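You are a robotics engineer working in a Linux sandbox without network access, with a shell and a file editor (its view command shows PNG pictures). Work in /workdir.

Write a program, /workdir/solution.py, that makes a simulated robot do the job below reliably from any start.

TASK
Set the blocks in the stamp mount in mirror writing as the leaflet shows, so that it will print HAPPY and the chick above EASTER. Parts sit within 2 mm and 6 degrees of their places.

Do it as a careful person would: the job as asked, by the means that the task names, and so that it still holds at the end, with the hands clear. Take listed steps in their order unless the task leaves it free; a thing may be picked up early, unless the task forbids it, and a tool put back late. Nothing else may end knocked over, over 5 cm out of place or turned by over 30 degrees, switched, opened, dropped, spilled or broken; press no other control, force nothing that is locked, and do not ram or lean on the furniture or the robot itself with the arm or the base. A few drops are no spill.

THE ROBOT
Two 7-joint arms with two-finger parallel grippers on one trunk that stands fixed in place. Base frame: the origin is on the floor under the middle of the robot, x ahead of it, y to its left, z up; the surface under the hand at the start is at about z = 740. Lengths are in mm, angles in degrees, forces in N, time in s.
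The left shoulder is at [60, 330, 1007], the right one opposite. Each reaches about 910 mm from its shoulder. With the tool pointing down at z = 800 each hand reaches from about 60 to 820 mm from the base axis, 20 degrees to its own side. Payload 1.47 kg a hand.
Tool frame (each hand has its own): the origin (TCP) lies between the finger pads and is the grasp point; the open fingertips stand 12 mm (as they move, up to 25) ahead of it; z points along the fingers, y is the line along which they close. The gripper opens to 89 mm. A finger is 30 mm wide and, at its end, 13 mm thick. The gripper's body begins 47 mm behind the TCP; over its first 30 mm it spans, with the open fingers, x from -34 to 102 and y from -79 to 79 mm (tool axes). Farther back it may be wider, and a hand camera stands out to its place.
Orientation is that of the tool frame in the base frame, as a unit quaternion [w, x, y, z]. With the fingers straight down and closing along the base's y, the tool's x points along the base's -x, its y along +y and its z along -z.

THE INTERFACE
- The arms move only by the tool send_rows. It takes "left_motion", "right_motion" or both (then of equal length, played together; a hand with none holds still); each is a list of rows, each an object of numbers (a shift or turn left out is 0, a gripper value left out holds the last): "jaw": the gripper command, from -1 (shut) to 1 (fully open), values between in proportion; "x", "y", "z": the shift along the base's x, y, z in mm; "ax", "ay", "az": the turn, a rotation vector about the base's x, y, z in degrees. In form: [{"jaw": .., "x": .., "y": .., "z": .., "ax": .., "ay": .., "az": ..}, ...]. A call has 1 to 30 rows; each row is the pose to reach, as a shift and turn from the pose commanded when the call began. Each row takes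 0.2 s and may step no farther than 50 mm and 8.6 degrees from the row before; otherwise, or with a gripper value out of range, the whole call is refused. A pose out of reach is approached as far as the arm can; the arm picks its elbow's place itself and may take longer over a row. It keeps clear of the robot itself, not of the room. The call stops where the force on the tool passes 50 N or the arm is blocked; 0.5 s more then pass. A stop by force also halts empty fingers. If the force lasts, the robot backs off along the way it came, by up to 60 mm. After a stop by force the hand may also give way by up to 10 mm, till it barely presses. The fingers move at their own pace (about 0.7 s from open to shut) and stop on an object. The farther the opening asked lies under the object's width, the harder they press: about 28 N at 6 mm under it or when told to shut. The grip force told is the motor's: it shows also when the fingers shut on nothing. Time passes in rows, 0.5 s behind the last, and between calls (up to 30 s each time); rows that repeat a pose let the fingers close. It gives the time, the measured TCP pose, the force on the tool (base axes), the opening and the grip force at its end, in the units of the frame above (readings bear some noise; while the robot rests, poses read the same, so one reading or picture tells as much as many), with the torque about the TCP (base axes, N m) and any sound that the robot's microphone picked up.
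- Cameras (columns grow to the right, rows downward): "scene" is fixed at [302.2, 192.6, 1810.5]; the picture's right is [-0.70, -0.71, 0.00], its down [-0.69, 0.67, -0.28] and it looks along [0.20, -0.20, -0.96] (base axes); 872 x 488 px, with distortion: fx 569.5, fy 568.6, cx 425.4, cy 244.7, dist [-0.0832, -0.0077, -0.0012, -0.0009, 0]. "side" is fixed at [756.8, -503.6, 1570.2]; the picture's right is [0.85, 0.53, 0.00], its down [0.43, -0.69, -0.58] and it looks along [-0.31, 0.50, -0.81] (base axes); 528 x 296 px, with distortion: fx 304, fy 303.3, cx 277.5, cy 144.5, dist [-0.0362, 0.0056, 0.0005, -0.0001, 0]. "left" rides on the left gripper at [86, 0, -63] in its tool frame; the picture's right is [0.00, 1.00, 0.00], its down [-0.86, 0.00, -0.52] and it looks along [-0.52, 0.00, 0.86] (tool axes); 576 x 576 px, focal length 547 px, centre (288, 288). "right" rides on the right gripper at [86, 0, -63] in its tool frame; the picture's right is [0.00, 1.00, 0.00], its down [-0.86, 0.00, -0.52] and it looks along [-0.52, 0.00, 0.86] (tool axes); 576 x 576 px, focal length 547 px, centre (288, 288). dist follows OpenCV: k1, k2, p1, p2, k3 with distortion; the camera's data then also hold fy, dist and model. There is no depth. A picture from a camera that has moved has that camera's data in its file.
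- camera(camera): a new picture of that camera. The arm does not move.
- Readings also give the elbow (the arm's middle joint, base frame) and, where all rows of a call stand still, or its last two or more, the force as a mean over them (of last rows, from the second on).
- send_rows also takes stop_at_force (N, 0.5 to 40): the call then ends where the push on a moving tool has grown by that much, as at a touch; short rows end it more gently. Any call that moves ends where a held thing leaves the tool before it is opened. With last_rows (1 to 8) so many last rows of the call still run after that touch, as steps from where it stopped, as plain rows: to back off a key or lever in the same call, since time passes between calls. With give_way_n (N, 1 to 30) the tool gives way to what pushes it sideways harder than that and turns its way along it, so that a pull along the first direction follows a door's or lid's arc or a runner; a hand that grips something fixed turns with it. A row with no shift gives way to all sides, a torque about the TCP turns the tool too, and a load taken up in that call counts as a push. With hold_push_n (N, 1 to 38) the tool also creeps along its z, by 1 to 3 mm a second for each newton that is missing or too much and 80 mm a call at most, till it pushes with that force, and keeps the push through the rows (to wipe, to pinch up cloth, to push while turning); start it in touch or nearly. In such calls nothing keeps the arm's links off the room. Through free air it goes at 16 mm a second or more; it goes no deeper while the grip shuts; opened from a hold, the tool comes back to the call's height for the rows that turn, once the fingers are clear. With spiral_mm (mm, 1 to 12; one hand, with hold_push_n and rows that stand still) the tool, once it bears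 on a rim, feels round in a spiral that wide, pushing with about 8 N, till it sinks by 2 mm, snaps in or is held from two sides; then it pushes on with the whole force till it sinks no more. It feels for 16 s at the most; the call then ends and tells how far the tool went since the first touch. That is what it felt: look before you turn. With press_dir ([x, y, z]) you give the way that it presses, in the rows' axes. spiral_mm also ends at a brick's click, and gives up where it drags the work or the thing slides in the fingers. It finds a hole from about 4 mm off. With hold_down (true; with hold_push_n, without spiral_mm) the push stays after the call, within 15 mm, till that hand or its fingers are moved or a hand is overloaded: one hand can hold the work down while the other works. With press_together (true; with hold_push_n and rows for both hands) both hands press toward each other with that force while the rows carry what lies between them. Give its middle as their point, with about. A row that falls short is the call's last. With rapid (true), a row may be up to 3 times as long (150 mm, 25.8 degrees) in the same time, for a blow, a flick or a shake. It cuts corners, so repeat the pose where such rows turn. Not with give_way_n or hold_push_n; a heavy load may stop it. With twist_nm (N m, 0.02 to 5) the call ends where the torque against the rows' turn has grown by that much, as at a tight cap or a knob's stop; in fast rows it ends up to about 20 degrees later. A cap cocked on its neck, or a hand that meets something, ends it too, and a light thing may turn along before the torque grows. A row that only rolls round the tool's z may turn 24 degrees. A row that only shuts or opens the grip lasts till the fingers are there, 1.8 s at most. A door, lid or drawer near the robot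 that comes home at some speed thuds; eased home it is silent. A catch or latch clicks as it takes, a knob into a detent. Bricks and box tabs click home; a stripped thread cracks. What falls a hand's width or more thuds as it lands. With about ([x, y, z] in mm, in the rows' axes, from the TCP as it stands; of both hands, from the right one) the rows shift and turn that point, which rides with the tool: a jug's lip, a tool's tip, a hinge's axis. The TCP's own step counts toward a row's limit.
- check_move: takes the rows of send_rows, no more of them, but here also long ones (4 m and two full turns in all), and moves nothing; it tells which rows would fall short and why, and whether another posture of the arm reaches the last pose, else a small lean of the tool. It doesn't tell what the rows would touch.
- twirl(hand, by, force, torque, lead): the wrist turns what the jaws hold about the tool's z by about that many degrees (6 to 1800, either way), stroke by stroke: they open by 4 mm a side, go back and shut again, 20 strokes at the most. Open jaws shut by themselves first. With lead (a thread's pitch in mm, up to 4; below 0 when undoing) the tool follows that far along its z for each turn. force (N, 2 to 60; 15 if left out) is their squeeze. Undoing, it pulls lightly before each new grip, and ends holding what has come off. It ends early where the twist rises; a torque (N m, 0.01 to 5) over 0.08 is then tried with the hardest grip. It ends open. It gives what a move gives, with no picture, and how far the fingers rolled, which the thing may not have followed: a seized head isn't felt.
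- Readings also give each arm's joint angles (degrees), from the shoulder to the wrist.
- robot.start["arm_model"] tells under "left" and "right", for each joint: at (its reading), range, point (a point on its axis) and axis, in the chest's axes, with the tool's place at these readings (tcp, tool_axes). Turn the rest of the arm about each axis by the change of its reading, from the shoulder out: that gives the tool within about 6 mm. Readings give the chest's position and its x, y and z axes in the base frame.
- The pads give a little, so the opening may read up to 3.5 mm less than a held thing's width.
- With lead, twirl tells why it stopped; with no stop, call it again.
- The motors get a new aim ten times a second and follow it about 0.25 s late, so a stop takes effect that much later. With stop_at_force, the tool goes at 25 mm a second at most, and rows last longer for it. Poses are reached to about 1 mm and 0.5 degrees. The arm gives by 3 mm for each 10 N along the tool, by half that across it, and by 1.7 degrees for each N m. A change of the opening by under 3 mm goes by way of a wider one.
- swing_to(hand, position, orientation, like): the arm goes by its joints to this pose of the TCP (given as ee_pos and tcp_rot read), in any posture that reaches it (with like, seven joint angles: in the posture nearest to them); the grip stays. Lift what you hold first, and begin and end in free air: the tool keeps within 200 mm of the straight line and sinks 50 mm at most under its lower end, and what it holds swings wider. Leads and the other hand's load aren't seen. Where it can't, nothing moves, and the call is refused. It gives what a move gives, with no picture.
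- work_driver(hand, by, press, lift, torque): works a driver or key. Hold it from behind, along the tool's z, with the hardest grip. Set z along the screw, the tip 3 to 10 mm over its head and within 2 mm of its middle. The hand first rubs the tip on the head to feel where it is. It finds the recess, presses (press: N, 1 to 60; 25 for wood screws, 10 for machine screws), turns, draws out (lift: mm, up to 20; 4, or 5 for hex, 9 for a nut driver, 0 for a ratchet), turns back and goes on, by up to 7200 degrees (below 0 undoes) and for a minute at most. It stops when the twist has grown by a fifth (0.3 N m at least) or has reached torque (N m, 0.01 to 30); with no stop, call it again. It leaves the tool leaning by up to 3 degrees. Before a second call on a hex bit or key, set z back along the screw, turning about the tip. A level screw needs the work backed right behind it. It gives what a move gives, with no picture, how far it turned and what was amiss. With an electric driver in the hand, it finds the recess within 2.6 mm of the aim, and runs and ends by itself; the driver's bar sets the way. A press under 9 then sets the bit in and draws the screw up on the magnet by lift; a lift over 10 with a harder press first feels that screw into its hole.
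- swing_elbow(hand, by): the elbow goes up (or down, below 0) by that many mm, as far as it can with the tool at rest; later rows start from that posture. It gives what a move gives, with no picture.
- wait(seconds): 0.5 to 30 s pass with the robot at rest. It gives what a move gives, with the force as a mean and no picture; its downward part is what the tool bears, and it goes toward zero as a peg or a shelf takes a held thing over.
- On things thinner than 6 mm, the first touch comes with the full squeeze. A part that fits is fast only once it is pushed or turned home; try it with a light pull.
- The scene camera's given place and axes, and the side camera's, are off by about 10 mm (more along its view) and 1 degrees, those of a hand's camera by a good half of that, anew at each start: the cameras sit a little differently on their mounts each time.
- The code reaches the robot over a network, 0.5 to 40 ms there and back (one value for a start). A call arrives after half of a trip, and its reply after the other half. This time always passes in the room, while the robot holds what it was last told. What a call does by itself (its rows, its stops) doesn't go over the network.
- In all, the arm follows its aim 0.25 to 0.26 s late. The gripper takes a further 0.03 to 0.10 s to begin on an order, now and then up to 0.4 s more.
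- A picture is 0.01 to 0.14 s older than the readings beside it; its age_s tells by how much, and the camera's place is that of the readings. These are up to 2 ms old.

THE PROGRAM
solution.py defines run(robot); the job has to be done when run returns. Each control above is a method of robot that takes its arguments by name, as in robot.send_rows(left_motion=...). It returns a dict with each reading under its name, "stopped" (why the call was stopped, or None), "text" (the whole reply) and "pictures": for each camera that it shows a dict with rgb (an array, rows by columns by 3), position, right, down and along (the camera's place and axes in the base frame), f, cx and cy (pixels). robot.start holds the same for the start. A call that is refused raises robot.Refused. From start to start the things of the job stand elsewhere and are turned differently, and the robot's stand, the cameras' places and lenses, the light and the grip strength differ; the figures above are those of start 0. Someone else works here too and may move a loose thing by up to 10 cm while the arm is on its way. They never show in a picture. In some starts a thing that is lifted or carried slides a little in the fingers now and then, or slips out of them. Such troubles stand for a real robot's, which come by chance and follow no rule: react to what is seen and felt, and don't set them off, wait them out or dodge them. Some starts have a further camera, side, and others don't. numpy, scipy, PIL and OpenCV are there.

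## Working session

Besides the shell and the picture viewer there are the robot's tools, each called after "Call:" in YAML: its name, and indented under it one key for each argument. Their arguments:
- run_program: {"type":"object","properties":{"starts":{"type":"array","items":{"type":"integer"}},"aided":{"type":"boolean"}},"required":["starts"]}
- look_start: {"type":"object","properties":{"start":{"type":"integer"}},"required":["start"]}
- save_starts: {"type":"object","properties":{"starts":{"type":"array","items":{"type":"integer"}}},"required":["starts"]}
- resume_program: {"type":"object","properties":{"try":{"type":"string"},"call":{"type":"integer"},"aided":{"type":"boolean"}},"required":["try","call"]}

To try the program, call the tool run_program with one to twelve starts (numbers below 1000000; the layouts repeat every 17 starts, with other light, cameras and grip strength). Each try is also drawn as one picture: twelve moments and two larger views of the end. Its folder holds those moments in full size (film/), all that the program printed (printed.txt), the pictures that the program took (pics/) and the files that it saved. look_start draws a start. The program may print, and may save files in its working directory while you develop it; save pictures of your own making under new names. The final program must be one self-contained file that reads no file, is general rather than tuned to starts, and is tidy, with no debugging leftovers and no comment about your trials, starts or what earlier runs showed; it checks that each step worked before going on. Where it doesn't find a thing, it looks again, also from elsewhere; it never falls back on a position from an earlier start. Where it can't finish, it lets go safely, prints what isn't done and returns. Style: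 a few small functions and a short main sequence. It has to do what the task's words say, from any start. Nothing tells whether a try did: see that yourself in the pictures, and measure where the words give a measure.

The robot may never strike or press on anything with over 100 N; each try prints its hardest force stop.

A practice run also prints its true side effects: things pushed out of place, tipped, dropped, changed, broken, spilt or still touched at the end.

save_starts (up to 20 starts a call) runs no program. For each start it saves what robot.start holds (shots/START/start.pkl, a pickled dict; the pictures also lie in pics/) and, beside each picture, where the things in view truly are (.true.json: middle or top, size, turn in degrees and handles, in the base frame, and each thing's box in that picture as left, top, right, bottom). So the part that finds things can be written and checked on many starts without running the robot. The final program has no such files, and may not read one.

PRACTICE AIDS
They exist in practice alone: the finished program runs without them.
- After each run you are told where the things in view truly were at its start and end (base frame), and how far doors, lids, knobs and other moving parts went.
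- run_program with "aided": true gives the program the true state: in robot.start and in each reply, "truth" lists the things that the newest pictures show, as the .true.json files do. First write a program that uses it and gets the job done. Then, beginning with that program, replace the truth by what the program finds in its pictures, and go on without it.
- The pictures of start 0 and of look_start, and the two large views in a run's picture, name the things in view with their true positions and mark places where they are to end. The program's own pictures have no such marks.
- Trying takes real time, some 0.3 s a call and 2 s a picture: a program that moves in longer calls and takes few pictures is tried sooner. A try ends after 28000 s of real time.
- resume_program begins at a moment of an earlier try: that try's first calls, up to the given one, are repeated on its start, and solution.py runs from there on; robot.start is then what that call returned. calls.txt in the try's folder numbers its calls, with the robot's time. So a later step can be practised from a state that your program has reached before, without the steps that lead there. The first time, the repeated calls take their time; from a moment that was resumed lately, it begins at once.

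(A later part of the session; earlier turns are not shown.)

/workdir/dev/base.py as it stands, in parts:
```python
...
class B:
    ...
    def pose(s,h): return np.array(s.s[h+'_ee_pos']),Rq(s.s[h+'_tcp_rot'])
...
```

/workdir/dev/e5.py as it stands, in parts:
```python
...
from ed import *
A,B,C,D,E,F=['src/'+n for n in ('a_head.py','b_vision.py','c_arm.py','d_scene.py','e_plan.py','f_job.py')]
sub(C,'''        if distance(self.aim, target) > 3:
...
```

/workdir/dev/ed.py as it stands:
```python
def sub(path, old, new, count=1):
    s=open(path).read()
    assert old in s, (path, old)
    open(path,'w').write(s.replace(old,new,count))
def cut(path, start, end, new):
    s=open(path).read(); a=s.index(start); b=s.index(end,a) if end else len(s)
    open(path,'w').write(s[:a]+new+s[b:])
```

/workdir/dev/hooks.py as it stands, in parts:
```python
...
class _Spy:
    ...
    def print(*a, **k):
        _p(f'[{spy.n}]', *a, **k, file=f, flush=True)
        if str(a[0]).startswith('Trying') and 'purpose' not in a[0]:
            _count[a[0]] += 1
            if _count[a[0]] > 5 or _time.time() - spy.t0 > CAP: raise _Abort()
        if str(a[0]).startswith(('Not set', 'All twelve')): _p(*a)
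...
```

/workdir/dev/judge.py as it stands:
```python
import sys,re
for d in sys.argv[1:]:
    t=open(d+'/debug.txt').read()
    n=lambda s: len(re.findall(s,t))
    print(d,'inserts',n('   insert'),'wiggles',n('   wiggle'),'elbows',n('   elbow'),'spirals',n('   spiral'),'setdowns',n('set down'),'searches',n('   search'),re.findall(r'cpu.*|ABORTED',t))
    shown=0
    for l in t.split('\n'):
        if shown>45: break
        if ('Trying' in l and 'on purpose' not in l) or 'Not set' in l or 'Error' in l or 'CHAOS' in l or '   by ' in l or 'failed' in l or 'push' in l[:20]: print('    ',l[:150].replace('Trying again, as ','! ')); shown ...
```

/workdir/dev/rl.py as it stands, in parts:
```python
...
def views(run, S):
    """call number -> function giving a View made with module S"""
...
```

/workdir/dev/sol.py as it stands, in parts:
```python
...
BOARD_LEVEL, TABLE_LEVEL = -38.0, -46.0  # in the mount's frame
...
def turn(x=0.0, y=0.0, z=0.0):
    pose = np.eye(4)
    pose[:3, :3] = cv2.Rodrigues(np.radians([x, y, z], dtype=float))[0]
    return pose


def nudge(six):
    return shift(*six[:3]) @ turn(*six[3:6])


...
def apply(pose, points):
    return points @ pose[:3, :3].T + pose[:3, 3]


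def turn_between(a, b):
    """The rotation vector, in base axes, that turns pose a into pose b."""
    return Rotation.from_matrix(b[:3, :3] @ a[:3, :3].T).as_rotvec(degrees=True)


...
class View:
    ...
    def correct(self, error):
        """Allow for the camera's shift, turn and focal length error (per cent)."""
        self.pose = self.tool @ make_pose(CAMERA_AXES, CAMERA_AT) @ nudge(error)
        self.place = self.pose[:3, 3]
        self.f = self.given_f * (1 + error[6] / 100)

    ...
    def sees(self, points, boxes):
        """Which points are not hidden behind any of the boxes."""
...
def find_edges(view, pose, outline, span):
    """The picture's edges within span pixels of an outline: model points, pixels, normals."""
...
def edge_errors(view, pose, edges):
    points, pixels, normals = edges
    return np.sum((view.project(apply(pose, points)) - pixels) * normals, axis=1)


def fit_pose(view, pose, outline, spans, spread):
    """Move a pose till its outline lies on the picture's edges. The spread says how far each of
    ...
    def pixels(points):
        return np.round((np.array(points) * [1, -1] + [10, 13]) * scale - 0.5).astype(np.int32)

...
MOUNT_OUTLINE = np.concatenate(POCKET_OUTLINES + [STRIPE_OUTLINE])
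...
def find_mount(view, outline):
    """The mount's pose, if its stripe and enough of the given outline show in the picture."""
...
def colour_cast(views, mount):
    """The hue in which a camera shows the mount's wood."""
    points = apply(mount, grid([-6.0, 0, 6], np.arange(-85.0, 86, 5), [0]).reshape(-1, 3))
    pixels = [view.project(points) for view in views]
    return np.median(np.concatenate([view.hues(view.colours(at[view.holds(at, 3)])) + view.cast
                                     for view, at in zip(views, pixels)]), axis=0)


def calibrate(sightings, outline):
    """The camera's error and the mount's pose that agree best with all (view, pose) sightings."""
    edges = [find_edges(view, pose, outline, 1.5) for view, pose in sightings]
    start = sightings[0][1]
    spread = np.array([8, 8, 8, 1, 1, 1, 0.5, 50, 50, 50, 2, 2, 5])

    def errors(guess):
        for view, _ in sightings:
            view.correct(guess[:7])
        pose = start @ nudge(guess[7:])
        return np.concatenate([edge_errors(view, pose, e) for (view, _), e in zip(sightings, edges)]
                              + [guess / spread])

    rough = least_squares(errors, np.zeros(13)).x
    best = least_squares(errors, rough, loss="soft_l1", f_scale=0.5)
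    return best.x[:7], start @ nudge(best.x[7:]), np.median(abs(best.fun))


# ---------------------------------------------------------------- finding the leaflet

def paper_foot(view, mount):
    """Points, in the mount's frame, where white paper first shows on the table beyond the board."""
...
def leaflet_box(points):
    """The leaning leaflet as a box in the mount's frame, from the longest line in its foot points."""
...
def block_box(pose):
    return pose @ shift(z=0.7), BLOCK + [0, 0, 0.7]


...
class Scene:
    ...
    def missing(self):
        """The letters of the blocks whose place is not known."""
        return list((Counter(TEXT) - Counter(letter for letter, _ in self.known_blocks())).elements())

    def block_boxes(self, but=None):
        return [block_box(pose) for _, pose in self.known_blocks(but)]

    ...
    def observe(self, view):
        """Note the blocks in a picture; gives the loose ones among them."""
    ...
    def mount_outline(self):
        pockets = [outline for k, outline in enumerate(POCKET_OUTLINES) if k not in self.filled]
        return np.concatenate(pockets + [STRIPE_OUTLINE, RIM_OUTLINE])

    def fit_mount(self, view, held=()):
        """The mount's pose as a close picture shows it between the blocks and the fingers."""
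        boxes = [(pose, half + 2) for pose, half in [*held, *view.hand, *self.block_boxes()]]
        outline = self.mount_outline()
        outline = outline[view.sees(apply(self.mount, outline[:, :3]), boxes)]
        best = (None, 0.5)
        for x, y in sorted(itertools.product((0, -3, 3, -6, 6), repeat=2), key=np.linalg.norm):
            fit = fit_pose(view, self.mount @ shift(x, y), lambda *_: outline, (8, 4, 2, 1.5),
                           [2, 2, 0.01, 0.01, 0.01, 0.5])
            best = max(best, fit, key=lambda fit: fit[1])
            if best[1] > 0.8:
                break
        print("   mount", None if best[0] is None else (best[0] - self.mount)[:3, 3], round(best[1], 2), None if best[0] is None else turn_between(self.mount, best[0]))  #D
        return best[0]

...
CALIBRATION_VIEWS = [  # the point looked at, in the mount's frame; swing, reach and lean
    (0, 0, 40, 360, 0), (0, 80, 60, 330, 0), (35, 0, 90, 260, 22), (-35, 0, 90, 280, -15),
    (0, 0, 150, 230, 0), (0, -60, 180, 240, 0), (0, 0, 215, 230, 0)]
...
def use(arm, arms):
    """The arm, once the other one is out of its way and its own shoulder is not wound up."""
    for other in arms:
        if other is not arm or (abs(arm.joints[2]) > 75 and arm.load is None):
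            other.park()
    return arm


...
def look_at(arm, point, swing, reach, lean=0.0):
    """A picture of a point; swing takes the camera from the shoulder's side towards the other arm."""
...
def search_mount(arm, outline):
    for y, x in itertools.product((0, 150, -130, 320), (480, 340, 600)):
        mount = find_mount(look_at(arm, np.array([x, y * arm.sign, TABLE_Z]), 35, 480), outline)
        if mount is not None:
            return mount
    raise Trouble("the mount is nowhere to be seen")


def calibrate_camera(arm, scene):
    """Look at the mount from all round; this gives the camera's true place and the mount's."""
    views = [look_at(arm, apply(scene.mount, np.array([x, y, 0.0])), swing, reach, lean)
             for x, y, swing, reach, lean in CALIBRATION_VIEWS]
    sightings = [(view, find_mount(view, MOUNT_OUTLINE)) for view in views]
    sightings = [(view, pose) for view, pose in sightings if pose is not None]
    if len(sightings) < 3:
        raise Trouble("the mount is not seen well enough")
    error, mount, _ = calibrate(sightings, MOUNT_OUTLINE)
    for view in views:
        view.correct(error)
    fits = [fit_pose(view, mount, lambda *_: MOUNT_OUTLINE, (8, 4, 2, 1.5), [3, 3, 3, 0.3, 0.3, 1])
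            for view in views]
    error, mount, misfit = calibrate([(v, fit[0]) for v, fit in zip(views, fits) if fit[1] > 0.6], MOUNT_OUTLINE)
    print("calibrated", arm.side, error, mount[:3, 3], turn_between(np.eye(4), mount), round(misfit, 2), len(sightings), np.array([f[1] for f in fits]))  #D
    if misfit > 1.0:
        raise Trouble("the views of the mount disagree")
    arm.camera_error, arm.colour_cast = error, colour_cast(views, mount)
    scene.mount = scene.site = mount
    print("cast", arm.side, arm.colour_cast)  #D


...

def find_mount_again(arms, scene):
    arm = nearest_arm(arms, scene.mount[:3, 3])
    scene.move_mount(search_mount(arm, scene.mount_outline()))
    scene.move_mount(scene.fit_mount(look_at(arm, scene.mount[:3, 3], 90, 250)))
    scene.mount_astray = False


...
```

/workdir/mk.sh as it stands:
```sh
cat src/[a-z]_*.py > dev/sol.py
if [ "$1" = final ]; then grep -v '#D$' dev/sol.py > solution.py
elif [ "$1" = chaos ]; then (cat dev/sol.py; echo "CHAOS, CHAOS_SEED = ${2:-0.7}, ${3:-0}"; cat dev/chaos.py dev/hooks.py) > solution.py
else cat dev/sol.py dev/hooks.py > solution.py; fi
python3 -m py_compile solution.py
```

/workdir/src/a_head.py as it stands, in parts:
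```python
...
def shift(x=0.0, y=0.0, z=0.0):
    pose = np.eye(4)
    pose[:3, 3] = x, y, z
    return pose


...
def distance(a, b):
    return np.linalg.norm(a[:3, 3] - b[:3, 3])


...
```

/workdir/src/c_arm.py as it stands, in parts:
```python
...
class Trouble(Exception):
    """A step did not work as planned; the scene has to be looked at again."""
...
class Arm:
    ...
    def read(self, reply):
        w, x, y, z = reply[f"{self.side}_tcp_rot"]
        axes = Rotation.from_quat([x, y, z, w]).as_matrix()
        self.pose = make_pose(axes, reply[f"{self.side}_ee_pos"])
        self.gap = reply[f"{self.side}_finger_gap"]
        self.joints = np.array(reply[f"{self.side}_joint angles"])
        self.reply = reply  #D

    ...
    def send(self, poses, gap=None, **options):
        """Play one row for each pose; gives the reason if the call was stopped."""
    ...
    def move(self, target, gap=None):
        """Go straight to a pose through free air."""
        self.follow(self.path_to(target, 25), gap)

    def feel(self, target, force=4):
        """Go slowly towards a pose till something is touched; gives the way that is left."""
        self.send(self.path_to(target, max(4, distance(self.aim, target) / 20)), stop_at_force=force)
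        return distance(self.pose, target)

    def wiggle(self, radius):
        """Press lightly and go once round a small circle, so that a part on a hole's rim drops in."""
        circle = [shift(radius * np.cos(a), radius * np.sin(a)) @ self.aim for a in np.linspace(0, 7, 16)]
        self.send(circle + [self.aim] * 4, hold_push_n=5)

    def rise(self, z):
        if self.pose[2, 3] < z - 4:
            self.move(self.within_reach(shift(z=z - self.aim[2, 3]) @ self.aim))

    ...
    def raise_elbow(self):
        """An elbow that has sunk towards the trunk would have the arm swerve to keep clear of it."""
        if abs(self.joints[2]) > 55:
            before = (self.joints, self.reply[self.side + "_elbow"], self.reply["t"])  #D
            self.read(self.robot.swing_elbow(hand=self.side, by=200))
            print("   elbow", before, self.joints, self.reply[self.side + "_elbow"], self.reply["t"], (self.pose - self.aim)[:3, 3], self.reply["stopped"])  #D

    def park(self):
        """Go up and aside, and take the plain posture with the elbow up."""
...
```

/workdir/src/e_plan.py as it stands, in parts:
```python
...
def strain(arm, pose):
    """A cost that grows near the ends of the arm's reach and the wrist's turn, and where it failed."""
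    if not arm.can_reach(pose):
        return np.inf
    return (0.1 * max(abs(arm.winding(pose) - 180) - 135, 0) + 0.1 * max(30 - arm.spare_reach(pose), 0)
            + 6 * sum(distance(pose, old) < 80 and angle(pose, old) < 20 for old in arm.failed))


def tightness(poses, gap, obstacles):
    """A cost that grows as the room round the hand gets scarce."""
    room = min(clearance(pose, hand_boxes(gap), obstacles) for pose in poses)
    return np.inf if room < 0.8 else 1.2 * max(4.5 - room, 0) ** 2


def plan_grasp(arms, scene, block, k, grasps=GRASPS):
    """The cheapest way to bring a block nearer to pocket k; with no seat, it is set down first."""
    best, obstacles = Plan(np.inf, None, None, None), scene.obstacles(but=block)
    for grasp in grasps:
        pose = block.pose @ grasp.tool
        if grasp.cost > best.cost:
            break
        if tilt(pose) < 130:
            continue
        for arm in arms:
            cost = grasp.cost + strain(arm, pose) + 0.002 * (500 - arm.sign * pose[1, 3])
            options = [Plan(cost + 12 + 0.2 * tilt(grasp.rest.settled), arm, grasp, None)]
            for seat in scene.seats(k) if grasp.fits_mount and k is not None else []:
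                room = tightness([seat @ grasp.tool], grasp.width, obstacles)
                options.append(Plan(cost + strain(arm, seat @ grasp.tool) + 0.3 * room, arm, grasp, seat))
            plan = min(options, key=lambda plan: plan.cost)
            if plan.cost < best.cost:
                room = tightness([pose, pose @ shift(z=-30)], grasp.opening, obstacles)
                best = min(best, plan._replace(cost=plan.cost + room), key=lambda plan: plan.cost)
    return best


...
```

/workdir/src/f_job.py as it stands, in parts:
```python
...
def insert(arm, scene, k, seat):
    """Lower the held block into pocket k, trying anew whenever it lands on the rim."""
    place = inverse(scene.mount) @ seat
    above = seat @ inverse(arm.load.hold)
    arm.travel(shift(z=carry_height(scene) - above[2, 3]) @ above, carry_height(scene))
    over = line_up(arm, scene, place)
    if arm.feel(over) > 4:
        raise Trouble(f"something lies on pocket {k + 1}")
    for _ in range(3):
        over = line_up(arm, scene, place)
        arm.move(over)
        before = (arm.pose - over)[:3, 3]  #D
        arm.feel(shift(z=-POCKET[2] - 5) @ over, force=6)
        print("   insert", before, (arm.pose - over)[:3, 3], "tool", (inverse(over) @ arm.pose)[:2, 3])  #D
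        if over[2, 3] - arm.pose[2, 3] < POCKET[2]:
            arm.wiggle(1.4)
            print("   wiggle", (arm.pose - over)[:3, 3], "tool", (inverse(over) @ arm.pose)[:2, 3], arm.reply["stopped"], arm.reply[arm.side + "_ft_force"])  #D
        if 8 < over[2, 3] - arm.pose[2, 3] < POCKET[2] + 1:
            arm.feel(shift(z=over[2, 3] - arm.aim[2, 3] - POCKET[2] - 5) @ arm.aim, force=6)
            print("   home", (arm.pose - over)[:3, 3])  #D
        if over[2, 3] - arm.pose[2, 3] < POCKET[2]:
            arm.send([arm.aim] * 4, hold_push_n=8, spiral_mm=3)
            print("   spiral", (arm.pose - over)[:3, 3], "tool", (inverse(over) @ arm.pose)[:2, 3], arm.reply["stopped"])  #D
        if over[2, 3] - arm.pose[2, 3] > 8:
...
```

```bash
cd /workdir && cat > dev/e6.py <<'E'
import sys; sys.path.insert(0,'dev')
from ed import *
A,B,C,D,E,F=['src/'+n for n in ('a_head.py','b_vision.py','c_arm.py','d_scene.py','e_plan.py','f_job.py')]
cut(C,'    def wiggle(','    def rise(','''    def wiggle(self):
        """Press lightly and go round in small circles, so that a part on a hole's rim drops in."""
        rounds = zip(np.linspace(1.2, 2.2, 26), np.linspace(0, 4 * np.pi, 26))
        self.send([shift(r * np.cos(a), r * np.sin(a)) @ self.aim for r, a in rounds] + [self.aim] * 4,
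                  hold_push_n=5)

''')
sub(F,'arm.wiggle(1.4)','arm.wiggle()')
sub(C,'''    def feel(self''','''    def move_exactly(self, target):
        self.move(target)
        if distance(self.pose, target) > 1:
            self.aim = self.pose
            self.move(target)

    def feel(self''')
sub(F,'''        arm.move(over)
''','''        arm.move_exactly(over)
''')
sub(C,'if abs(self.joints[2]) > 55:','if self.sign * self.elbow[1] < 210:')
sub(C,'''        self.reply = reply  #D''','''        self.elbow = reply[f"{self.side}_elbow"]
        self.reply = reply  #D''')
sub(E,'''            cost = grasp.cost + strain(arm, pose) + 0.002 * (500 - arm.sign * pose[1, 3])
''','''            cost = grasp.cost + strain(arm, pose) + effort(arm, pose)
''')
sub(E,'''def tightness(''','''def effort(arm, pose):
    """A small cost that keeps each arm on its own side, and to a pose that it is already near."""
    return (0.002 * (500 - arm.sign * pose[1, 3]) + 0.002 * min(distance(arm.pose, pose), 250)
            + 0.2 * (1 - arm.pose[:3, 0] @ pose[:3, 0]))


def tightness(''')
E
python3 dev/e6.py && sh mk.sh
```

```text
(no output)
```

Call:
run_program:
  starts: [13,14,15,16]

```text
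start 13: the program ran to its end; ended at 586 s after 393 calls; force stops 0; side effects: none; picture: runs/014_start13/film.png
truly, at the start (base frame, mm): letter block middle [328.0, -6.0, 764.0], turned 159.0 degrees; letter block middle [584.0, 376.0, 764.0], turned -39.0 degrees; letter block middle [384.0, -51.0, 764.0], turned -1.0 degrees; letter block middle [625.0, 285.0, 764.0], turned -71.0 degrees; letter block middle [338.0, 250.0, 764.0], turned 131.0 degrees; chick picture block middle [324.0, 99.0, 764.0], turned -9.0 degrees; letter block middle [608.0, 124.0, 764.0], turned -29.0 degrees; letter block middle [543.0, 131.0, 764.0], turned 34.0 degrees; letter block middle [616.0, -62.0, 764.0], turned -169.0 degrees; letter block middle [325.0, 345.0, 764.0], turned -80.0 degrees; letter block middle [542.0, -44.0, 764.0], turned -60.0 degrees; letter block middle [539.0, 303.0, 764.0], turned 77.0 degrees; stamp mount middle [450.0, 75.0, 767.0], turned -90.0 degrees; stamp parts board middle [480.0, 75.0, 748.0], turned -90.0 degrees
truly, at the end (base frame, mm): letter block middle [477.0, 7.0, 789.0], turned -90.0 degrees; letter block middle [477.0, 35.0, 789.0], turned -90.0 degrees; letter block middle [477.0, 89.0, 789.0], turned -90.0 degrees; letter block middle [478.0, 62.0, 789.0], turned -90.0 degrees; letter block middle [478.0, 115.0, 789.0], turned -90.0 degrees; chick picture block middle [478.0, 143.0, 789.0], turned -90.0 degrees; letter block middle [425.0, 8.0, 789.0], turned -90.0 degrees; letter block middle [426.0, 35.0, 789.0], turned -90.0 degrees; letter block middle [425.0, 62.0, 789.0], turned -90.0 degrees; letter block middle [426.0, 89.0, 789.0], turned -91.0 degrees; letter block middle [426.0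, 116.0, 789.0], turned -90.0 degrees; letter block middle [426.0, 143.0, 789.0], turned -90.0 degrees; blue t-shirt middle [410.0, -638.0, 763.0]; checked napkin middle [615.0, -601.0, 755.0]
All twelve blocks are set.

start 14: the program ran to its end; ended at 549 s after 366 calls; force stops 0; side effects: none; picture: runs/014_start14/film.png
truly, at the start (base frame, mm): letter block middle [620.0, -129.0, 764.0], turned 87.0 degrees; letter block middle [586.0, 45.0, 764.0], turned 107.0 degrees; letter block middle [366.0, -424.0, 764.0], turned -156.0 degrees; letter block middle [572.0, 88.0, 764.0], turned -119.0 degrees; letter block middle [361.0, -258.0, 764.0], turned -97.0 degrees; chick picture block middle [398.0, -113.0, 764.0], turned -115.0 degrees; letter block middle [671.0, -432.0, 764.0], turned -155.0 degrees; letter block middle [414.0, 4.0, 764.0], turned 40.0 degrees; letter block middle [617.0, -434.0, 764.0], turned 60.0 degrees; letter block middle [627.0, 92.0, 764.0], turned -4.0 degrees; letter block middle [667.0, -346.0, 764.0], turned 69.0 degrees; letter block middle [682.0, 126.0, 764.0], turned 13.0 degrees; stamp mount middle [500.0, -125.0, 767.0], turned -90.0 degrees; stamp parts board middle [530.0, -125.0, 748.0], turned -90.0 degrees; stamp leaflet middle [862.0, -77.0, 873.0], turned -103.0 degrees
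truly, at the end (base frame, mm): letter block middle [528.0, -191.0, 789.0], turned -90.0 degrees; letter block middle [528.0, -165.0, 789.0], turned -90.0 degrees; letter block middle [527.0, -138.0, 789.0], turned -89.0 degrees; letter block middle [527.0, -111.0, 789.0], turned -90.0 degrees; letter block middle [527.0, -84.0, 789.0], turned -89.0 degrees; chick picture block middle [527.0, -57.0, 789.0], turned -89.0 degrees; letter block middle [475.0, -192.0, 789.0], turned -89.0 degrees; letter block middle [475.0, -165.0, 789.0], turned -90.0 degrees; letter block middle [476.0, -138.0, 789.0], turned -90.0 degrees; letter block middle [475.0, -111.0, 789.0], turned -90.0 degrees; letter block middle [475.0, -84.0, 789.0], turned -90.0 degrees; letter block middle [475.0, -57.0, 789.0], turned -89.0 degrees; stamp mount middle [500.0, -124.0, 767.0], turned -90.0 degrees
All twelve blocks are set.

start 15: the program ran to its end; ended at 528 s after 356 calls; force stops 0; side effects: none; picture: runs/014_start15/film.png
truly, at the start (base frame, mm): letter block middle [579.0, -160.0, 764.0], turned 97.0 degrees; letter block middle [472.0, 229.0, 764.0], turned 172.0 degrees; letter block middle [340.0, -22.0, 764.0], turned -95.0 degrees; letter block middle [333.0, 21.0, 764.0], turned 115.0 degrees; letter block middle [532.0, -408.0, 764.0], turned -99.0 degrees; chick picture block middle [600.0, -215.0, 764.0], turned -2.0 degrees; letter block middle [584.0, -366.0, 764.0], turned -42.0 degrees; letter block middle [332.0, -112.0, 764.0], turned 131.0 degrees; letter block middle [431.0, -392.0, 764.0], turned -108.0 degrees; letter block middle [342.0, 202.0, 764.0], turned 150.0 degrees; letter block middle [445.0, -281.0, 764.0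], turned -10.0 degrees; letter block middle [592.0, 152.0, 764.0], turned 180.0 degrees; stamp mount middle [450.0, -75.0, 767.0], turned -90.0 degrees; stamp parts board middle [480.0, -75.0, 748.0], turned -90.0 degrees; stamp leaflet middle [827.0, -21.0, 873.0], turned -92.0 degrees
truly, at the end (base frame, mm): letter block middle [477.0, -142.0, 789.0], turned -90.0 degrees; letter block middle [426.0, -115.0, 789.0], turned -89.0 degrees; letter block middle [477.0, -87.0, 789.0], turned -90.0 degrees; letter block middle [478.0, -61.0, 789.0], turned -90.0 degrees; letter block middle [477.0, -34.0, 789.0], turned -90.0 degrees; chick picture block middle [478.0, -6.0, 789.0], turned -90.0 degrees; letter block middle [426.0, -142.0, 789.0], turned -90.0 degrees; letter block middle [477.0, -115.0, 789.0], turned -91.0 degrees; letter block middle [426.0, -88.0, 789.0], turned 90.0 degrees; letter block middle [426.0, -60.0, 789.0], turned -90.0 degrees; letter block middle [426.0, -34.0, 789.0], turned -90.0 degrees; letter block middle [425.0, -7.0, 789.0], turned -90.0 degrees; blue t-shirt middle [411.0, -788.0, 763.0]
All twelve blocks are set.

start 16: the program ran to its end; ended at 563 s after 371 calls; force stops 0; side effects: none; picture: runs/014_start16/film.png
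truly, at the start (base frame, mm): letter block middle [510.0, -395.0, 764.0], turned 171.0 degrees; letter block middle [493.0, 222.0, 764.0], turned -169.0 degrees; letter block middle [597.0, -395.0, 764.0], turned -179.0 degrees; letter block middle [451.0, 92.0, 764.0], turned 88.0 degrees; letter block middle [477.0, -317.0, 764.0], turned 123.0 degrees; chick picture block middle [641.0, -231.0, 764.0], turned 74.0 degrees; letter block middle [717.0, -211.0, 764.0], turned 89.0 degrees; letter block middle [686.0, -26.0, 764.0], turned -138.0 degrees; letter block middle [452.0, -123.0, 764.0], turned 128.0 degrees; letter block middle [724.0, -110.0, 764.0], turned -68.0 degrees; letter block middle [664.0, -281.0, 764.0], turned 14.0 degrees; letter block middle [660.0, 27.0, 764.0], turned 69.0 degrees; stamp mount middle [550.0, -75.0, 767.0], turned -90.0 degrees; stamp parts board middle [580.0, -75.0, 748.0], turned -90.0 degrees
truly, at the end (base frame, mm): letter block middle [578.0, -142.0, 789.0], turned -89.0 degrees; letter block middle [578.0, -115.0, 789.0], turned -89.0 degrees; letter block middle [577.0, -61.0, 789.0], turned -90.0 degrees; letter block middle [577.0, -88.0, 789.0], turned -90.0 degrees; letter block middle [577.0, -34.0, 789.0], turned -89.0 degrees; chick picture block middle [577.0, -7.0, 789.0], turned -89.0 degrees; letter block middle [526.0, -142.0, 789.0], turned -89.0 degrees; letter block middle [525.0, -115.0, 789.0], turned -89.0 degrees; letter block middle [525.0, -88.0, 789.0], turned 91.0 degrees; letter block middle [525.0, -61.0, 789.0], turned -90.0 degrees; letter block middle [525.0, -35.0, 789.0], turned -89.0 degrees; letter block middle [525.0, -7.0, 789.0], turned -90.0 degrees; blue t-shirt middle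 [511.0, -788.0, 763.0]
All twelve blocks are set.
```

```bash
cd /workdir; python3 dev/judge.py runs/014*; for r in runs/014*; do echo $r; grep -h -E "   spiral|   wiggle|   home" $r/debug.txt | cut -c1-110 ; done; sh mk.sh chaos 0.6 1; sed -i 's/^CHAOS, CHAOS_SEED/CAP = 2400\nCHAOS, CHAOS_SEED/' solution.py; grep -n "^CAP" solution.py
```

```text
runs/014_start13 inserts 12 wiggles 3 elbows 3 spirals 0 setdowns 1 searches 1 ['cpu 75 real 651']
     [100] ! A is not between the fingers.
     [168] ! the mount is not where it was.
runs/014_start14 inserts 12 wiggles 5 elbows 6 spirals 2 setdowns 0 searches 0 ['cpu 46 real 585']
runs/014_start15 inserts 12 wiggles 1 elbows 2 spirals 0 setdowns 0 searches 1 ['cpu 52 real 558']
     [272] ! T slipped out of the fingers.
runs/014_start16 inserts 12 wiggles 2 elbows 7 spirals 0 setdowns 0 searches 1 ['cpu 66 real 608']
     [129] ! P is not between the fingers.
runs/014_start13
[145]    wiggle [  0.82  -0.15 -15.06] tool [ 0.2  -0.87] None [-2.1, -0.4, 4.5]
[331]    wiggle [  0.42  -0.03 -15.29] tool [ 0.12 -0.46] None [-3.2, 2.4, 4.3]
[381]    wiggle [  1.17   0.61 -15.34] tool [0.56 1.2 ] None [-0.8, 0.1, 6.6]
runs/014_start14
[188]    wiggle [  0.2    0.15 -15.11] tool [0.14 0.27] None [-2.8, -0.2, 4.8]
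[209]    wiggle [ 2.25 -0.15 -3.83] tool [-0.11  2.27] None [-0.3, -1.3, 4.0]
[210]    spiral [ -0.65  -1.35 -16.63] tool [-1.16 -0.56] stopped in row 4 (right hand): it sank and bears aga
[299]    wiggle [ -0.    -0.07 -15.02] tool [0.1  0.01] None [-0.6, 1.9, 5.7]
[324]    wiggle [ 2.48 -0.18 -2.17] tool [ 0.16 -2.49] None [0.5, -0.1, 5.5]
[325]    spiral [ -0.72   2.92 -15.27] tool [-3.    0.67] stopped in row 4 (right hand): it sank and bears aga
[350]    wiggle [  0.47   0.48 -15.42] tool [-0.44 -0.59] None [-0.7, 2.1, 4.2]
runs/014_start15
[188]    wiggle [  1.37   0.61 -14.86] tool [ 0.4  -1.46] None [-1.3, -2.4, 4.1]
runs/014_start16
[88]    wiggle [  0.72  -0.24 -14.81] tool [-0.32  0.69] None [-1.6, -2.3, 5.0]
[287]    wiggle [  0.43  -0.36 -15.19] tool [-0.38  0.53] None [-0.7, -2.9, 5.3]
1519:CAP = 2400
1559:CAP = globals().get("CAP", 900)
```

```bash
cd /workdir && awk -F'[][]' '$2>=150 && $2<=200' runs/014_start13/debug.txt | cut -c1-200; python3 dev/mont.py runs/014_start13 v/m.png 2 1 164 168 2>&1 | tail -2; cat dev/mont.py
```

```text
[150]    mount [ 0.06 -0.02  0.  ] 0.98 [ 0.   -0.    0.14]
[150]       seated P 0.99 [ 0.39  0.51 -0.02] 0.2 0.97
[157] P 3 right [383.36 -50.99 762.34] 0 0 cost 12.9 2.4 direct True [-54.1 -13.1  94.6 135.3  18.6  45.1  27.4]
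[160]    grip 27.0 [-2.66  1.86 -0.64]
[163]    elbow (array([-87.7, -50.6, 115.2,  91.5,  48.3,  69.8, 107. ]), [98.9, -86.9, 1176.3], 235.0) [-120.4  -30.8  162.9   94.3   10.7   56.5  128.3] [169.8, -172.7, 1233.2] 236.5 [-1.05  0.04  0
[165]    free [ 5.94  0.01 26.39] [ 0.33  0.01 -1.08] [ 0.39 -0.03 -0.18] 0.83
[165]    hold [ 5.04  0.09 27.47] slid [-0.57  0.09 -0.  ] [ 0.    0.   -0.51] 0.83 0.93
[165]    mount [-0.44  0.36  0.  ] 0.73 [ 0.    0.   -0.01]
[168]    free [ 3.89  0.04 27.92] [-1.15 -0.05  0.45] [-0.06 -1.9  -0.12] 0.78
[168]    hold [ 4.95  0.1  27.47] slid [-0.09  0.   -0.  ] [ 0.   -0.   -0.07] 0.78 0.93
[168]    mount None 0.5 None
[168] Trying again, as the mount is not where it was.
[169]    set down [430.7  255.11 762.56] 119.99559245967183 0.0 179.87175588037522
[171]    elbow (array([-108.8,  -58.1,  151.1,   51.1,   25. ,   76. ,  108.9]), [173.8, -80.1, 1122.7], 259.3) [-114.2  -56.2  163.5   51.4   14.2   74.3  112.9] [183.9, -87.1, 1129.8] 260.3 [0.17 0.
[186]    mount [-0.39  0.06  0.  ] 0.95 [-0.   -0.    0.01]
[189] P 3 left [430.23 254.13 762.34] -61 0 cost 1.1 0.4 direct True [  1.7  -8.1   9.4 145.1   1.9  43.1 -50.6]
[192]    grip 26.9 [-0.05  0.26 -0.04]
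[196]    free [ 3.01  0.14 31.9 ] [-0.2   0.14  3.84] [0.1  0.18 0.06] 0.79
[196]    hold [ 3.01  0.14 31.9 ] slid [-0.2   0.14  3.84] [0.1  0.18 0.06] 0.79 0.93
[196]    mount [-0.04 -0.05  0.  ] 1.0 [0.   0.   0.08]
[199]    free [ 2.41  0.3  32.64] [-0.59  0.16  0.73] [-0.13  0.37  0.05] 0.69
[199]    hold [ 3.03  0.2  31.9 ] slid [0.02 0.06 0.  ] [0.   0.   0.17] 0.69 0.92
[199]    mount [-0.1  -0.07  0.  ] 0.89 [ 0.   -0.    0.19]
                  ~^^^^^^^^
KeyError: 164
import sys, cv2, numpy as np, glob
sys.path.insert(0,'dev'); import rl
# usage: mont.py run out cols scale n1 n2 ...
run, out, cols, scale = sys.argv[1], sys.argv[2], int(sys.argv[3]), float(sys.argv[4])
L,P=rl.load(run)
ims=[]
for n in (sys.argv[5:] or P):
    im=cv2.imread(P[int(n)][0]['file']); im=cv2.resize(im,(int(576*scale),int(576*scale)),interpolation=cv2.INTER_AREA)
    cv2.putText(im,str(n),(5,20),0,0.7,(0,255,255),2); ims.append(im)
while len(ims)%cols: ims.append(np.zeros_like(ims[0]))
cv2.imwrite(out,np.vstack([np.hstack(ims[i:i+cols]) for i in range(0,len(ims),cols)]))
```

```bash
cd /workdir && python3 dev/mont.py runs/014_start13 v/m.png 2 1 165 168
```

```text
(no output)
```

View /workdir/v/m.png

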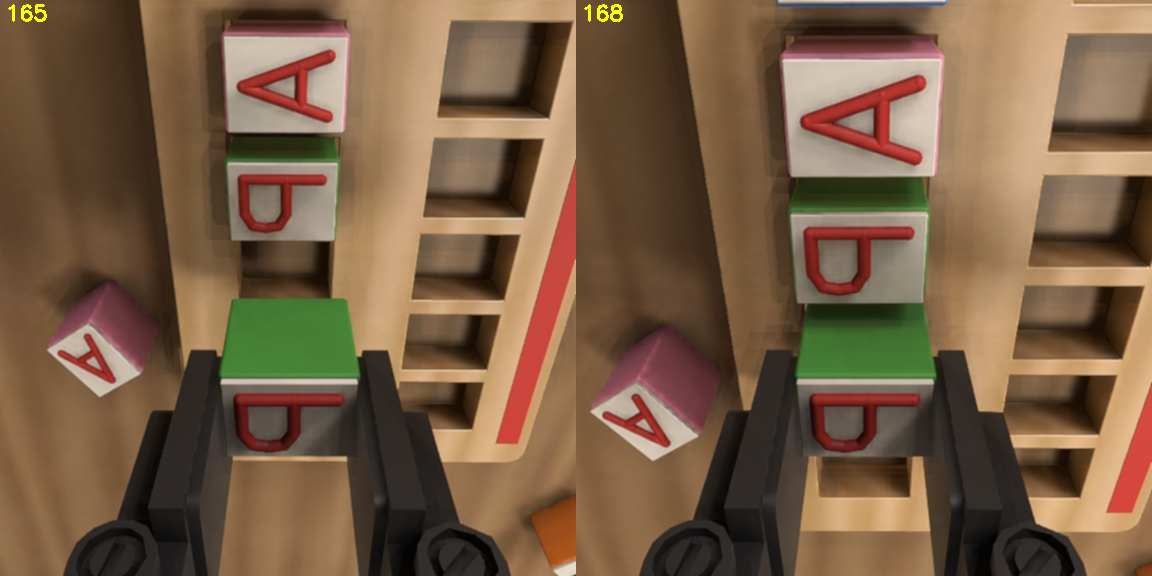

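```bash
cd /workdir && grep -E "calibrated|cast" runs/014_start13/debug.txt; cat > dev/t_m.py <<'E'
import sys; sys.path.insert(0,'dev'); import rl, numpy as np, sol, time, pickle, cv2
from sol import *
np.set_printoptions(precision=2, suppress=True, linewidth=200)
L,P,get=rl.views('runs/014_start13',sol)
s=Scene(); s.mount=s.site=shift(451.3,75.2,786.0); s.filled={0,1,2}
ims=[]
for n in (150,165,168,196,199):
    v=get(n)
    held=[block_box(v.tool@shift(5,0,27.5)@turn(y=180))]
    boxes = [(pose, half + 2) for pose, half in [*held, *v.hand, *s.block_boxes()]]
    o=s.mount_outline(); o=o[v.sees(apply(s.mount,o[:,:3]),boxes)]
    for sp in ([2,2,.01,.01,.01,.5],[2,2,2,.01,.01,.5],[2,2,2,1,1,1]):
        p,sup=fit_pose(v,s.mount,lambda *_:o,(8,4,2,1.5),sp)
        print(n,P[n][2],p[:3,3],turn_between(s.mount,p),round(sup,2), P[n][1][P[n][2]+'_joint angles'])
E
python3 dev/t_m.py
```

```text
[29] calibrated right [ 1.18  3.4  -1.58  0.   -0.7  -0.03 -0.07] [450.78  74.99 786.43] [ 0.04  0.25 -0.03] 0.25 6 [0.99 1.   1.   1.   1.   1.   1.  ]
[29] cast right [ 0.22 -0.33]
[59] calibrated left [-0.92 -2.01  8.17  0.04  0.26  0.09  0.12] [450.76  75.09 785.34] [ 0.05  0.18 -0.  ] 0.17 7 [0.98 0.98 1.   1.   1.   1.   1.  ]
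[59] cast left [ 0.19 -0.31]
150 left [450.97  74.34 786.  ] [ 0.   -0.   -0.11] 0.96 [3.0, 14.5, 30.6, 120.2, -10.1, 48.0, -50.1]
150 left [450.84  74.56 785.67] [0.   0.   0.02] 0.99 [3.0, 14.5, 30.6, 120.2, -10.1, 48.0, -50.1]
150 left [450.88  74.55 785.63] [0.04 0.11 0.01] 0.99 [3.0, 14.5, 30.6, 120.2, -10.1, 48.0, -50.1]
165 right [450.67  74.87 786.  ] [0.   0.   0.15] 0.79 [-120.3, -31.0, 162.7, 94.1, 10.8, 56.6, 128.2]
165 right [450.93  74.53 786.69] [0.   0.   0.04] 0.99 [-120.3, -31.0, 162.7, 94.1, 10.8, 56.6, 128.2]
165 right [450.92  74.52 786.68] [ 0.1  -0.02  0.01] 0.99 [-120.3, -31.0, 162.7, 94.1, 10.8, 56.6, 128.2]
168 right [450.8   75.23 786.  ] [ 0.   -0.    0.47] 0.68 [-110.4, -36.0, 150.5, 94.9, 21.1, 54.6, 122.3]
168 right [451.04  74.49 786.85] [0.  0.  0.1] 0.98 [-110.4, -36.0, 150.5, 94.9, 21.1, 54.6, 122.3]
168 right [451.07  74.46 786.8 ] [0.15 0.13 0.04] 0.99 [-110.4, -36.0, 150.5, 94.9, 21.1, 54.6, 122.3]
196 left [450.94  74.61 786.  ] [-0.   -0.   -0.06] 0.96 [11.8, 10.6, 18.3, 123.7, -4.6, 46.4, -56.9]
196 left [450.86  74.77 785.7 ] [0.   0.   0.02] 1.0 [11.8, 10.6, 18.3, 123.7, -4.6, 46.4, -56.9]
196 left [450.93  74.73 785.66] [-0.01  0.23  0.01] 0.99 [11.8, 10.6, 18.3, 123.7, -4.6, 46.4, -56.9]
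199 left [450.82  74.43 786.  ] [ 0.    0.   -0.04] 0.91 [8.6, 13.8, 21.6, 124.6, -7.4, 42.9, -54.8]
199 left [450.83  74.7  785.75] [0.   0.   0.12] 0.95 [8.6, 13.8, 21.6, 124.6, -7.4, 42.9, -54.8]
199 left [450.9   74.59 785.74] [0.13 0.16 0.03] 0.98 [8.6, 13.8, 21.6, 124.6, -7.4, 42.9, -54.8]
```

```bash
cd /workdir && cat > dev/e7.py <<'E'
import sys; sys.path.insert(0,'dev')
from ed import *
A,B,C,D,E,F=['src/'+n for n in ('a_head.py','b_vision.py','c_arm.py','d_scene.py','e_plan.py','f_job.py')]
cut(B,'def calibrate(sightings','# ---------------------------------------------------------------- finding the leaflet','''def calibrate(sightings):
    """For each camera a list of (view, pose of the mount in it): gives the cameras' errors and the
    mount's pose that agree best with all of them, and the misfit in pixels. Corrects the views."""
    edges = [[(view, find_edges(view, pose, MOUNT_OUTLINE, 1.5)) for view, pose in own] for own in sightings]
    start = sightings[0][0][1]
    spread = np.array([50, 50, 50, 2, 2, 5] + [8, 8, 8, 1, 1, 1, 0.5] * len(sightings))

    def errors(guess):
        parts, pose = [guess / spread], start @ nudge(guess[:6])
        for own, error in zip(edges, guess[6:].reshape(-1, 7)):
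            for view, found in own:
                view.correct(error)
                parts.append(edge_errors(view, pose, found))
        return np.concatenate(parts)

    rough = least_squares(errors, np.zeros(len(spread))).x
    best = least_squares(errors, rough, loss="soft_l1", f_scale=0.5).x
    return best[6:].reshape(-1, 7), start @ nudge(best[:6]), np.median(abs(errors(best)))


''')
cut(F,'def calibrate_camera(','def find_mount_again','''def sight_mount(arm, mount):
    """Look at the mount from all round; gives the pictures that show it, each with its pose."""
    views = [look_at(arm, apply(mount, np.array([x, y, 0.0])), swing, reach, lean)
             for x, y, swing, reach, lean in CALIBRATION_VIEWS]
    sightings = [(view, find_mount(view, MOUNT_OUTLINE)) for view in views]
    sightings = [(view, pose) for view, pose in sightings if pose is not None]
    if len(sightings) >= 3:
        (error,), mount, _ = calibrate([sightings])
        print("first", arm.side, error, mount[:3, 3], len(sightings))  #D
        sightings = []
        for view in views:
            view.correct(error)
            pose, support = fit_pose(view, mount, lambda *_: MOUNT_OUTLINE, (8, 4, 2, 1.5), [3, 3, 3, 0.3, 0.3, 1])
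            sightings += [(view, pose)] if support > 0.6 else []
    if len(sightings) < 3:
        raise Trouble("the mount is not seen well enough")
    return sightings


def calibrate_cameras(arms, scene):
    """Find the hand cameras' true places, and with them the mount's."""
    mount = search_mount(use(arms[0], arms), MOUNT_OUTLINE)
    sightings = [sight_mount(use(arm, arms), mount) for arm in arms]
    errors, mount, misfit = calibrate(sightings)
    if misfit > 1.0:
        raise Trouble("the views of the mount disagree")
    for arm, error, own in zip(arms, errors, sightings):
        arm.camera_error, arm.colour_cast = error, colour_cast([view for view, _ in own], mount)
        print("calibrated", arm.side, error, mount[:3, 3], turn_between(np.eye(4), mount), round(misfit, 2), len(own))  #D
        print("cast", arm.side, arm.colour_cast)  #D
    scene.mount = scene.site = mount


def survey(arms, scene):
    """Find the mount, the leaflet and the blocks."""
    for arm in arms:
        arm.park()
    calibrate_cameras(arms, scene)
    views = [look_at(use(arm, arms), apply(scene.site, np.array([0, y * arm.sign, BOARD_LEVEL])), 30, 440)
             for arm in arms[::-1] for y in (100, 320)]
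    box = leaflet_box(np.concatenate([paper_foot(view, scene.site) for view in views]))
    if box is not None:
        scene.leaflet = (scene.site @ box[0], box[1])
        for arm in arms:
            arm.keep_off = [scene.leaflet]
    for view in views:
        scene.observe(view)
    scene.surveyed = True
    print("leaflet", scene.leaflet and scene.leaflet[0][:3, 3], "missing", scene.missing())  #D


''')
sub(D,'[2, 2, 0.01, 0.01, 0.01, 0.5])','[2, 2, 1, 0.01, 0.01, 0.5])')
sub(C,'''        self.send([shift(r * np.cos(a), r * np.sin(a)) @ self.aim for r, a in rounds] + [self.aim] * 4,
                  hold_push_n=5)
''','''        ways = [shift(r * np.cos(a), r * np.sin(a)) for r, a in rounds] + [shift(x) for x in (1, 0.3, -0.3, 0.1)]
        self.send([way @ self.aim for way in ways], hold_push_n=5)
''')
E
python3 dev/e7.py && sh mk.sh && cat > dev/t_c.py <<'E'
import sys; sys.path.insert(0,'dev'); import rl, numpy as np, sol, time, pickle, cv2
from sol import *
np.set_printoptions(precision=2, suppress=True, linewidth=200)
for run in sys.argv[1:]:
    L,P,get=rl.views(run,sol)
    ns=sorted(P); S=[]
    for side in ('right','left'):
        own=[n for n in ns if P[n][2]==side][:8 if side=='right' else 7][-7:]
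        vs=[get(n) for n in own]; s=[(v,find_mount(v,MOUNT_OUTLINE)) for v in vs]; S.append([x for x in s if x[1] is not None])
        e,m,f=calibrate([S[-1]]); print(run,side,e[0],m[:3,3],round(f,2),len(S[-1]))
    t=time.time(); e,m,f=calibrate(S); print('   joint',e[0],e[1],m[:3,3],turn_between(np.eye(4),m),round(f,2),round(time.time()-t,1))
E
python3 dev/t_c.py runs/014* runs/013*
```

```text
runs/014_start13 right [ 1.24  3.36 -1.72 -0.01 -0.71 -0.   -0.03] [450.77  75.   786.46] 0.26 6
runs/014_start13 left [-0.92 -2.01  8.18  0.04  0.26  0.09  0.12] [450.76  75.09 785.34] 0.17 7
   joint [ 0.94  3.09 -1.05  0.01 -0.64 -0.08 -0.03] [-0.97 -1.8   7.72  0.04  0.28  0.05  0.11] [450.76  75.09 785.82] [0.07 0.2  0.03] 0.22 1.6
runs/014_start14 right [-1.16 -6.59  6.06 -0.17 -0.18 -0.14 -0.21] [ 500.93 -124.71  785.63] 0.12 5
runs/014_start14 left [-2.01 -2.71  0.17 -0.06  0.09 -0.44  0.03] [ 501.   -124.72  786.12] 0.21 7
   joint [-1.09 -6.62  5.87 -0.19 -0.19 -0.15 -0.18] [-1.81 -2.75  0.38 -0.04  0.05 -0.38  0.07] [ 500.96 -124.73  785.79] [0.08 0.19 0.04] 0.18 1.0
runs/014_start15 right [ -2.55  -0.59 -13.34   0.29   0.46   0.2    0.21] [451.04 -75.02 785.94] 0.19 6
runs/014_start15 left [6.69 3.66 2.24 0.44 0.05 0.34 0.07] [450.94 -75.11 785.52] 0.17 7
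   joint [ -2.48  -0.41 -13.19   0.34   0.44   0.23   0.2 ] [6.39 3.77 2.05 0.43 0.11 0.3  0.04] [450.98 -75.05 785.78] [-0.03  0.2  -0.09] 0.19 1.7
runs/014_start16 right [ 7.55 -5.26  2.03 -0.28  0.05 -0.39 -0.22] [550.75 -75.07 786.25] 0.11 5
runs/014_start16 left [  7.26   0.62 -13.46  -0.28  -0.84   0.03   0.04] [550.65 -75.06 785.36] 0.13 7
   joint [ 7.39 -5.22  2.51 -0.22  0.08 -0.44 -0.26] [  7.03   0.71 -13.89  -0.3   -0.8   -0.02   0.03] [550.7  -75.04 785.81] [-0.    0.23  0.15] 0.14 1.2
runs/013_start10 right [ 3.6   6.53  1.9  -0.08  0.78 -0.27 -0.13] [500.99 -74.91 785.98] 0.33 6
runs/013_start10 left [ 3.12 -3.58 13.45  0.02  0.56  0.52 -0.15] [500.95 -74.85 786.04] 0.13 6
   joint [ 3.47  6.57  1.96 -0.06  0.81 -0.32 -0.15] [ 3.16 -3.71 13.45  0.    0.55  0.57 -0.1 ] [500.97 -74.87 785.94] [-0.05  0.18  0.14] 0.23 1.8
runs/013_start11 right [ 2.37 -3.24 21.32  0.17  0.05 -0.07  0.11] [550.7  -24.81 786.1 ] 0.13 6
runs/013_start11 left [ 0.18  2.03  2.68 -0.01  0.16  0.38  0.14] [550.72 -24.78 785.8 ] 0.12 7
   joint [ 2.3  -3.32 21.45  0.18  0.07 -0.11  0.12] [ 0.19  2.13  2.59 -0.01  0.16  0.37  0.12] [550.7  -24.78 785.91] [-0.03  0.24  0.01] 0.13 1.3
runs/013_start12 right [ 1.31  1.87 -2.46  0.1   0.44  0.13 -0.14] [551.07 -24.91 785.3 ] 0.21 6
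runs/013_start12 left [-5.87  0.37 -2.31  0.05  0.11 -0.08 -0.07] [551.05 -24.95 786.22] 0.22 7
   joint [ 1.44  2.13 -2.83  0.09  0.41  0.21 -0.2 ] [-5.8   0.13 -2.03  0.05  0.09 -0.05 -0.01] [551.06 -24.95 785.8 ] [ 0.06  0.14 -0.05] 0.23 1.3
runs/013_start8 right [ 2.68 -2.27 -6.1  -0.15  0.22  0.6   0.05] [500.74  25.16 785.71] 0.25 6
runs/013_start8 left [ 2.38  3.03 -3.28 -0.2   0.65 -0.09 -0.24] [500.79  25.03 785.74] 0.19 7
   joint [ 2.91 -2.29 -5.86 -0.16  0.18  0.62 -0.04] [ 2.13  3.21 -3.41 -0.18  0.7  -0.1  -0.23] [500.78  25.1  785.79] [-0.    0.23 -0.04] 0.23 1.3
```

```bash
cd /workdir && sed -i 's/(cat dev\/sol.py; echo "CHAOS/(cat dev\/sol.py; echo "CAP = 2400"; echo "CHAOS/' mk.sh && sh mk.sh chaos 0.6 1
```

```text
(no output)
```

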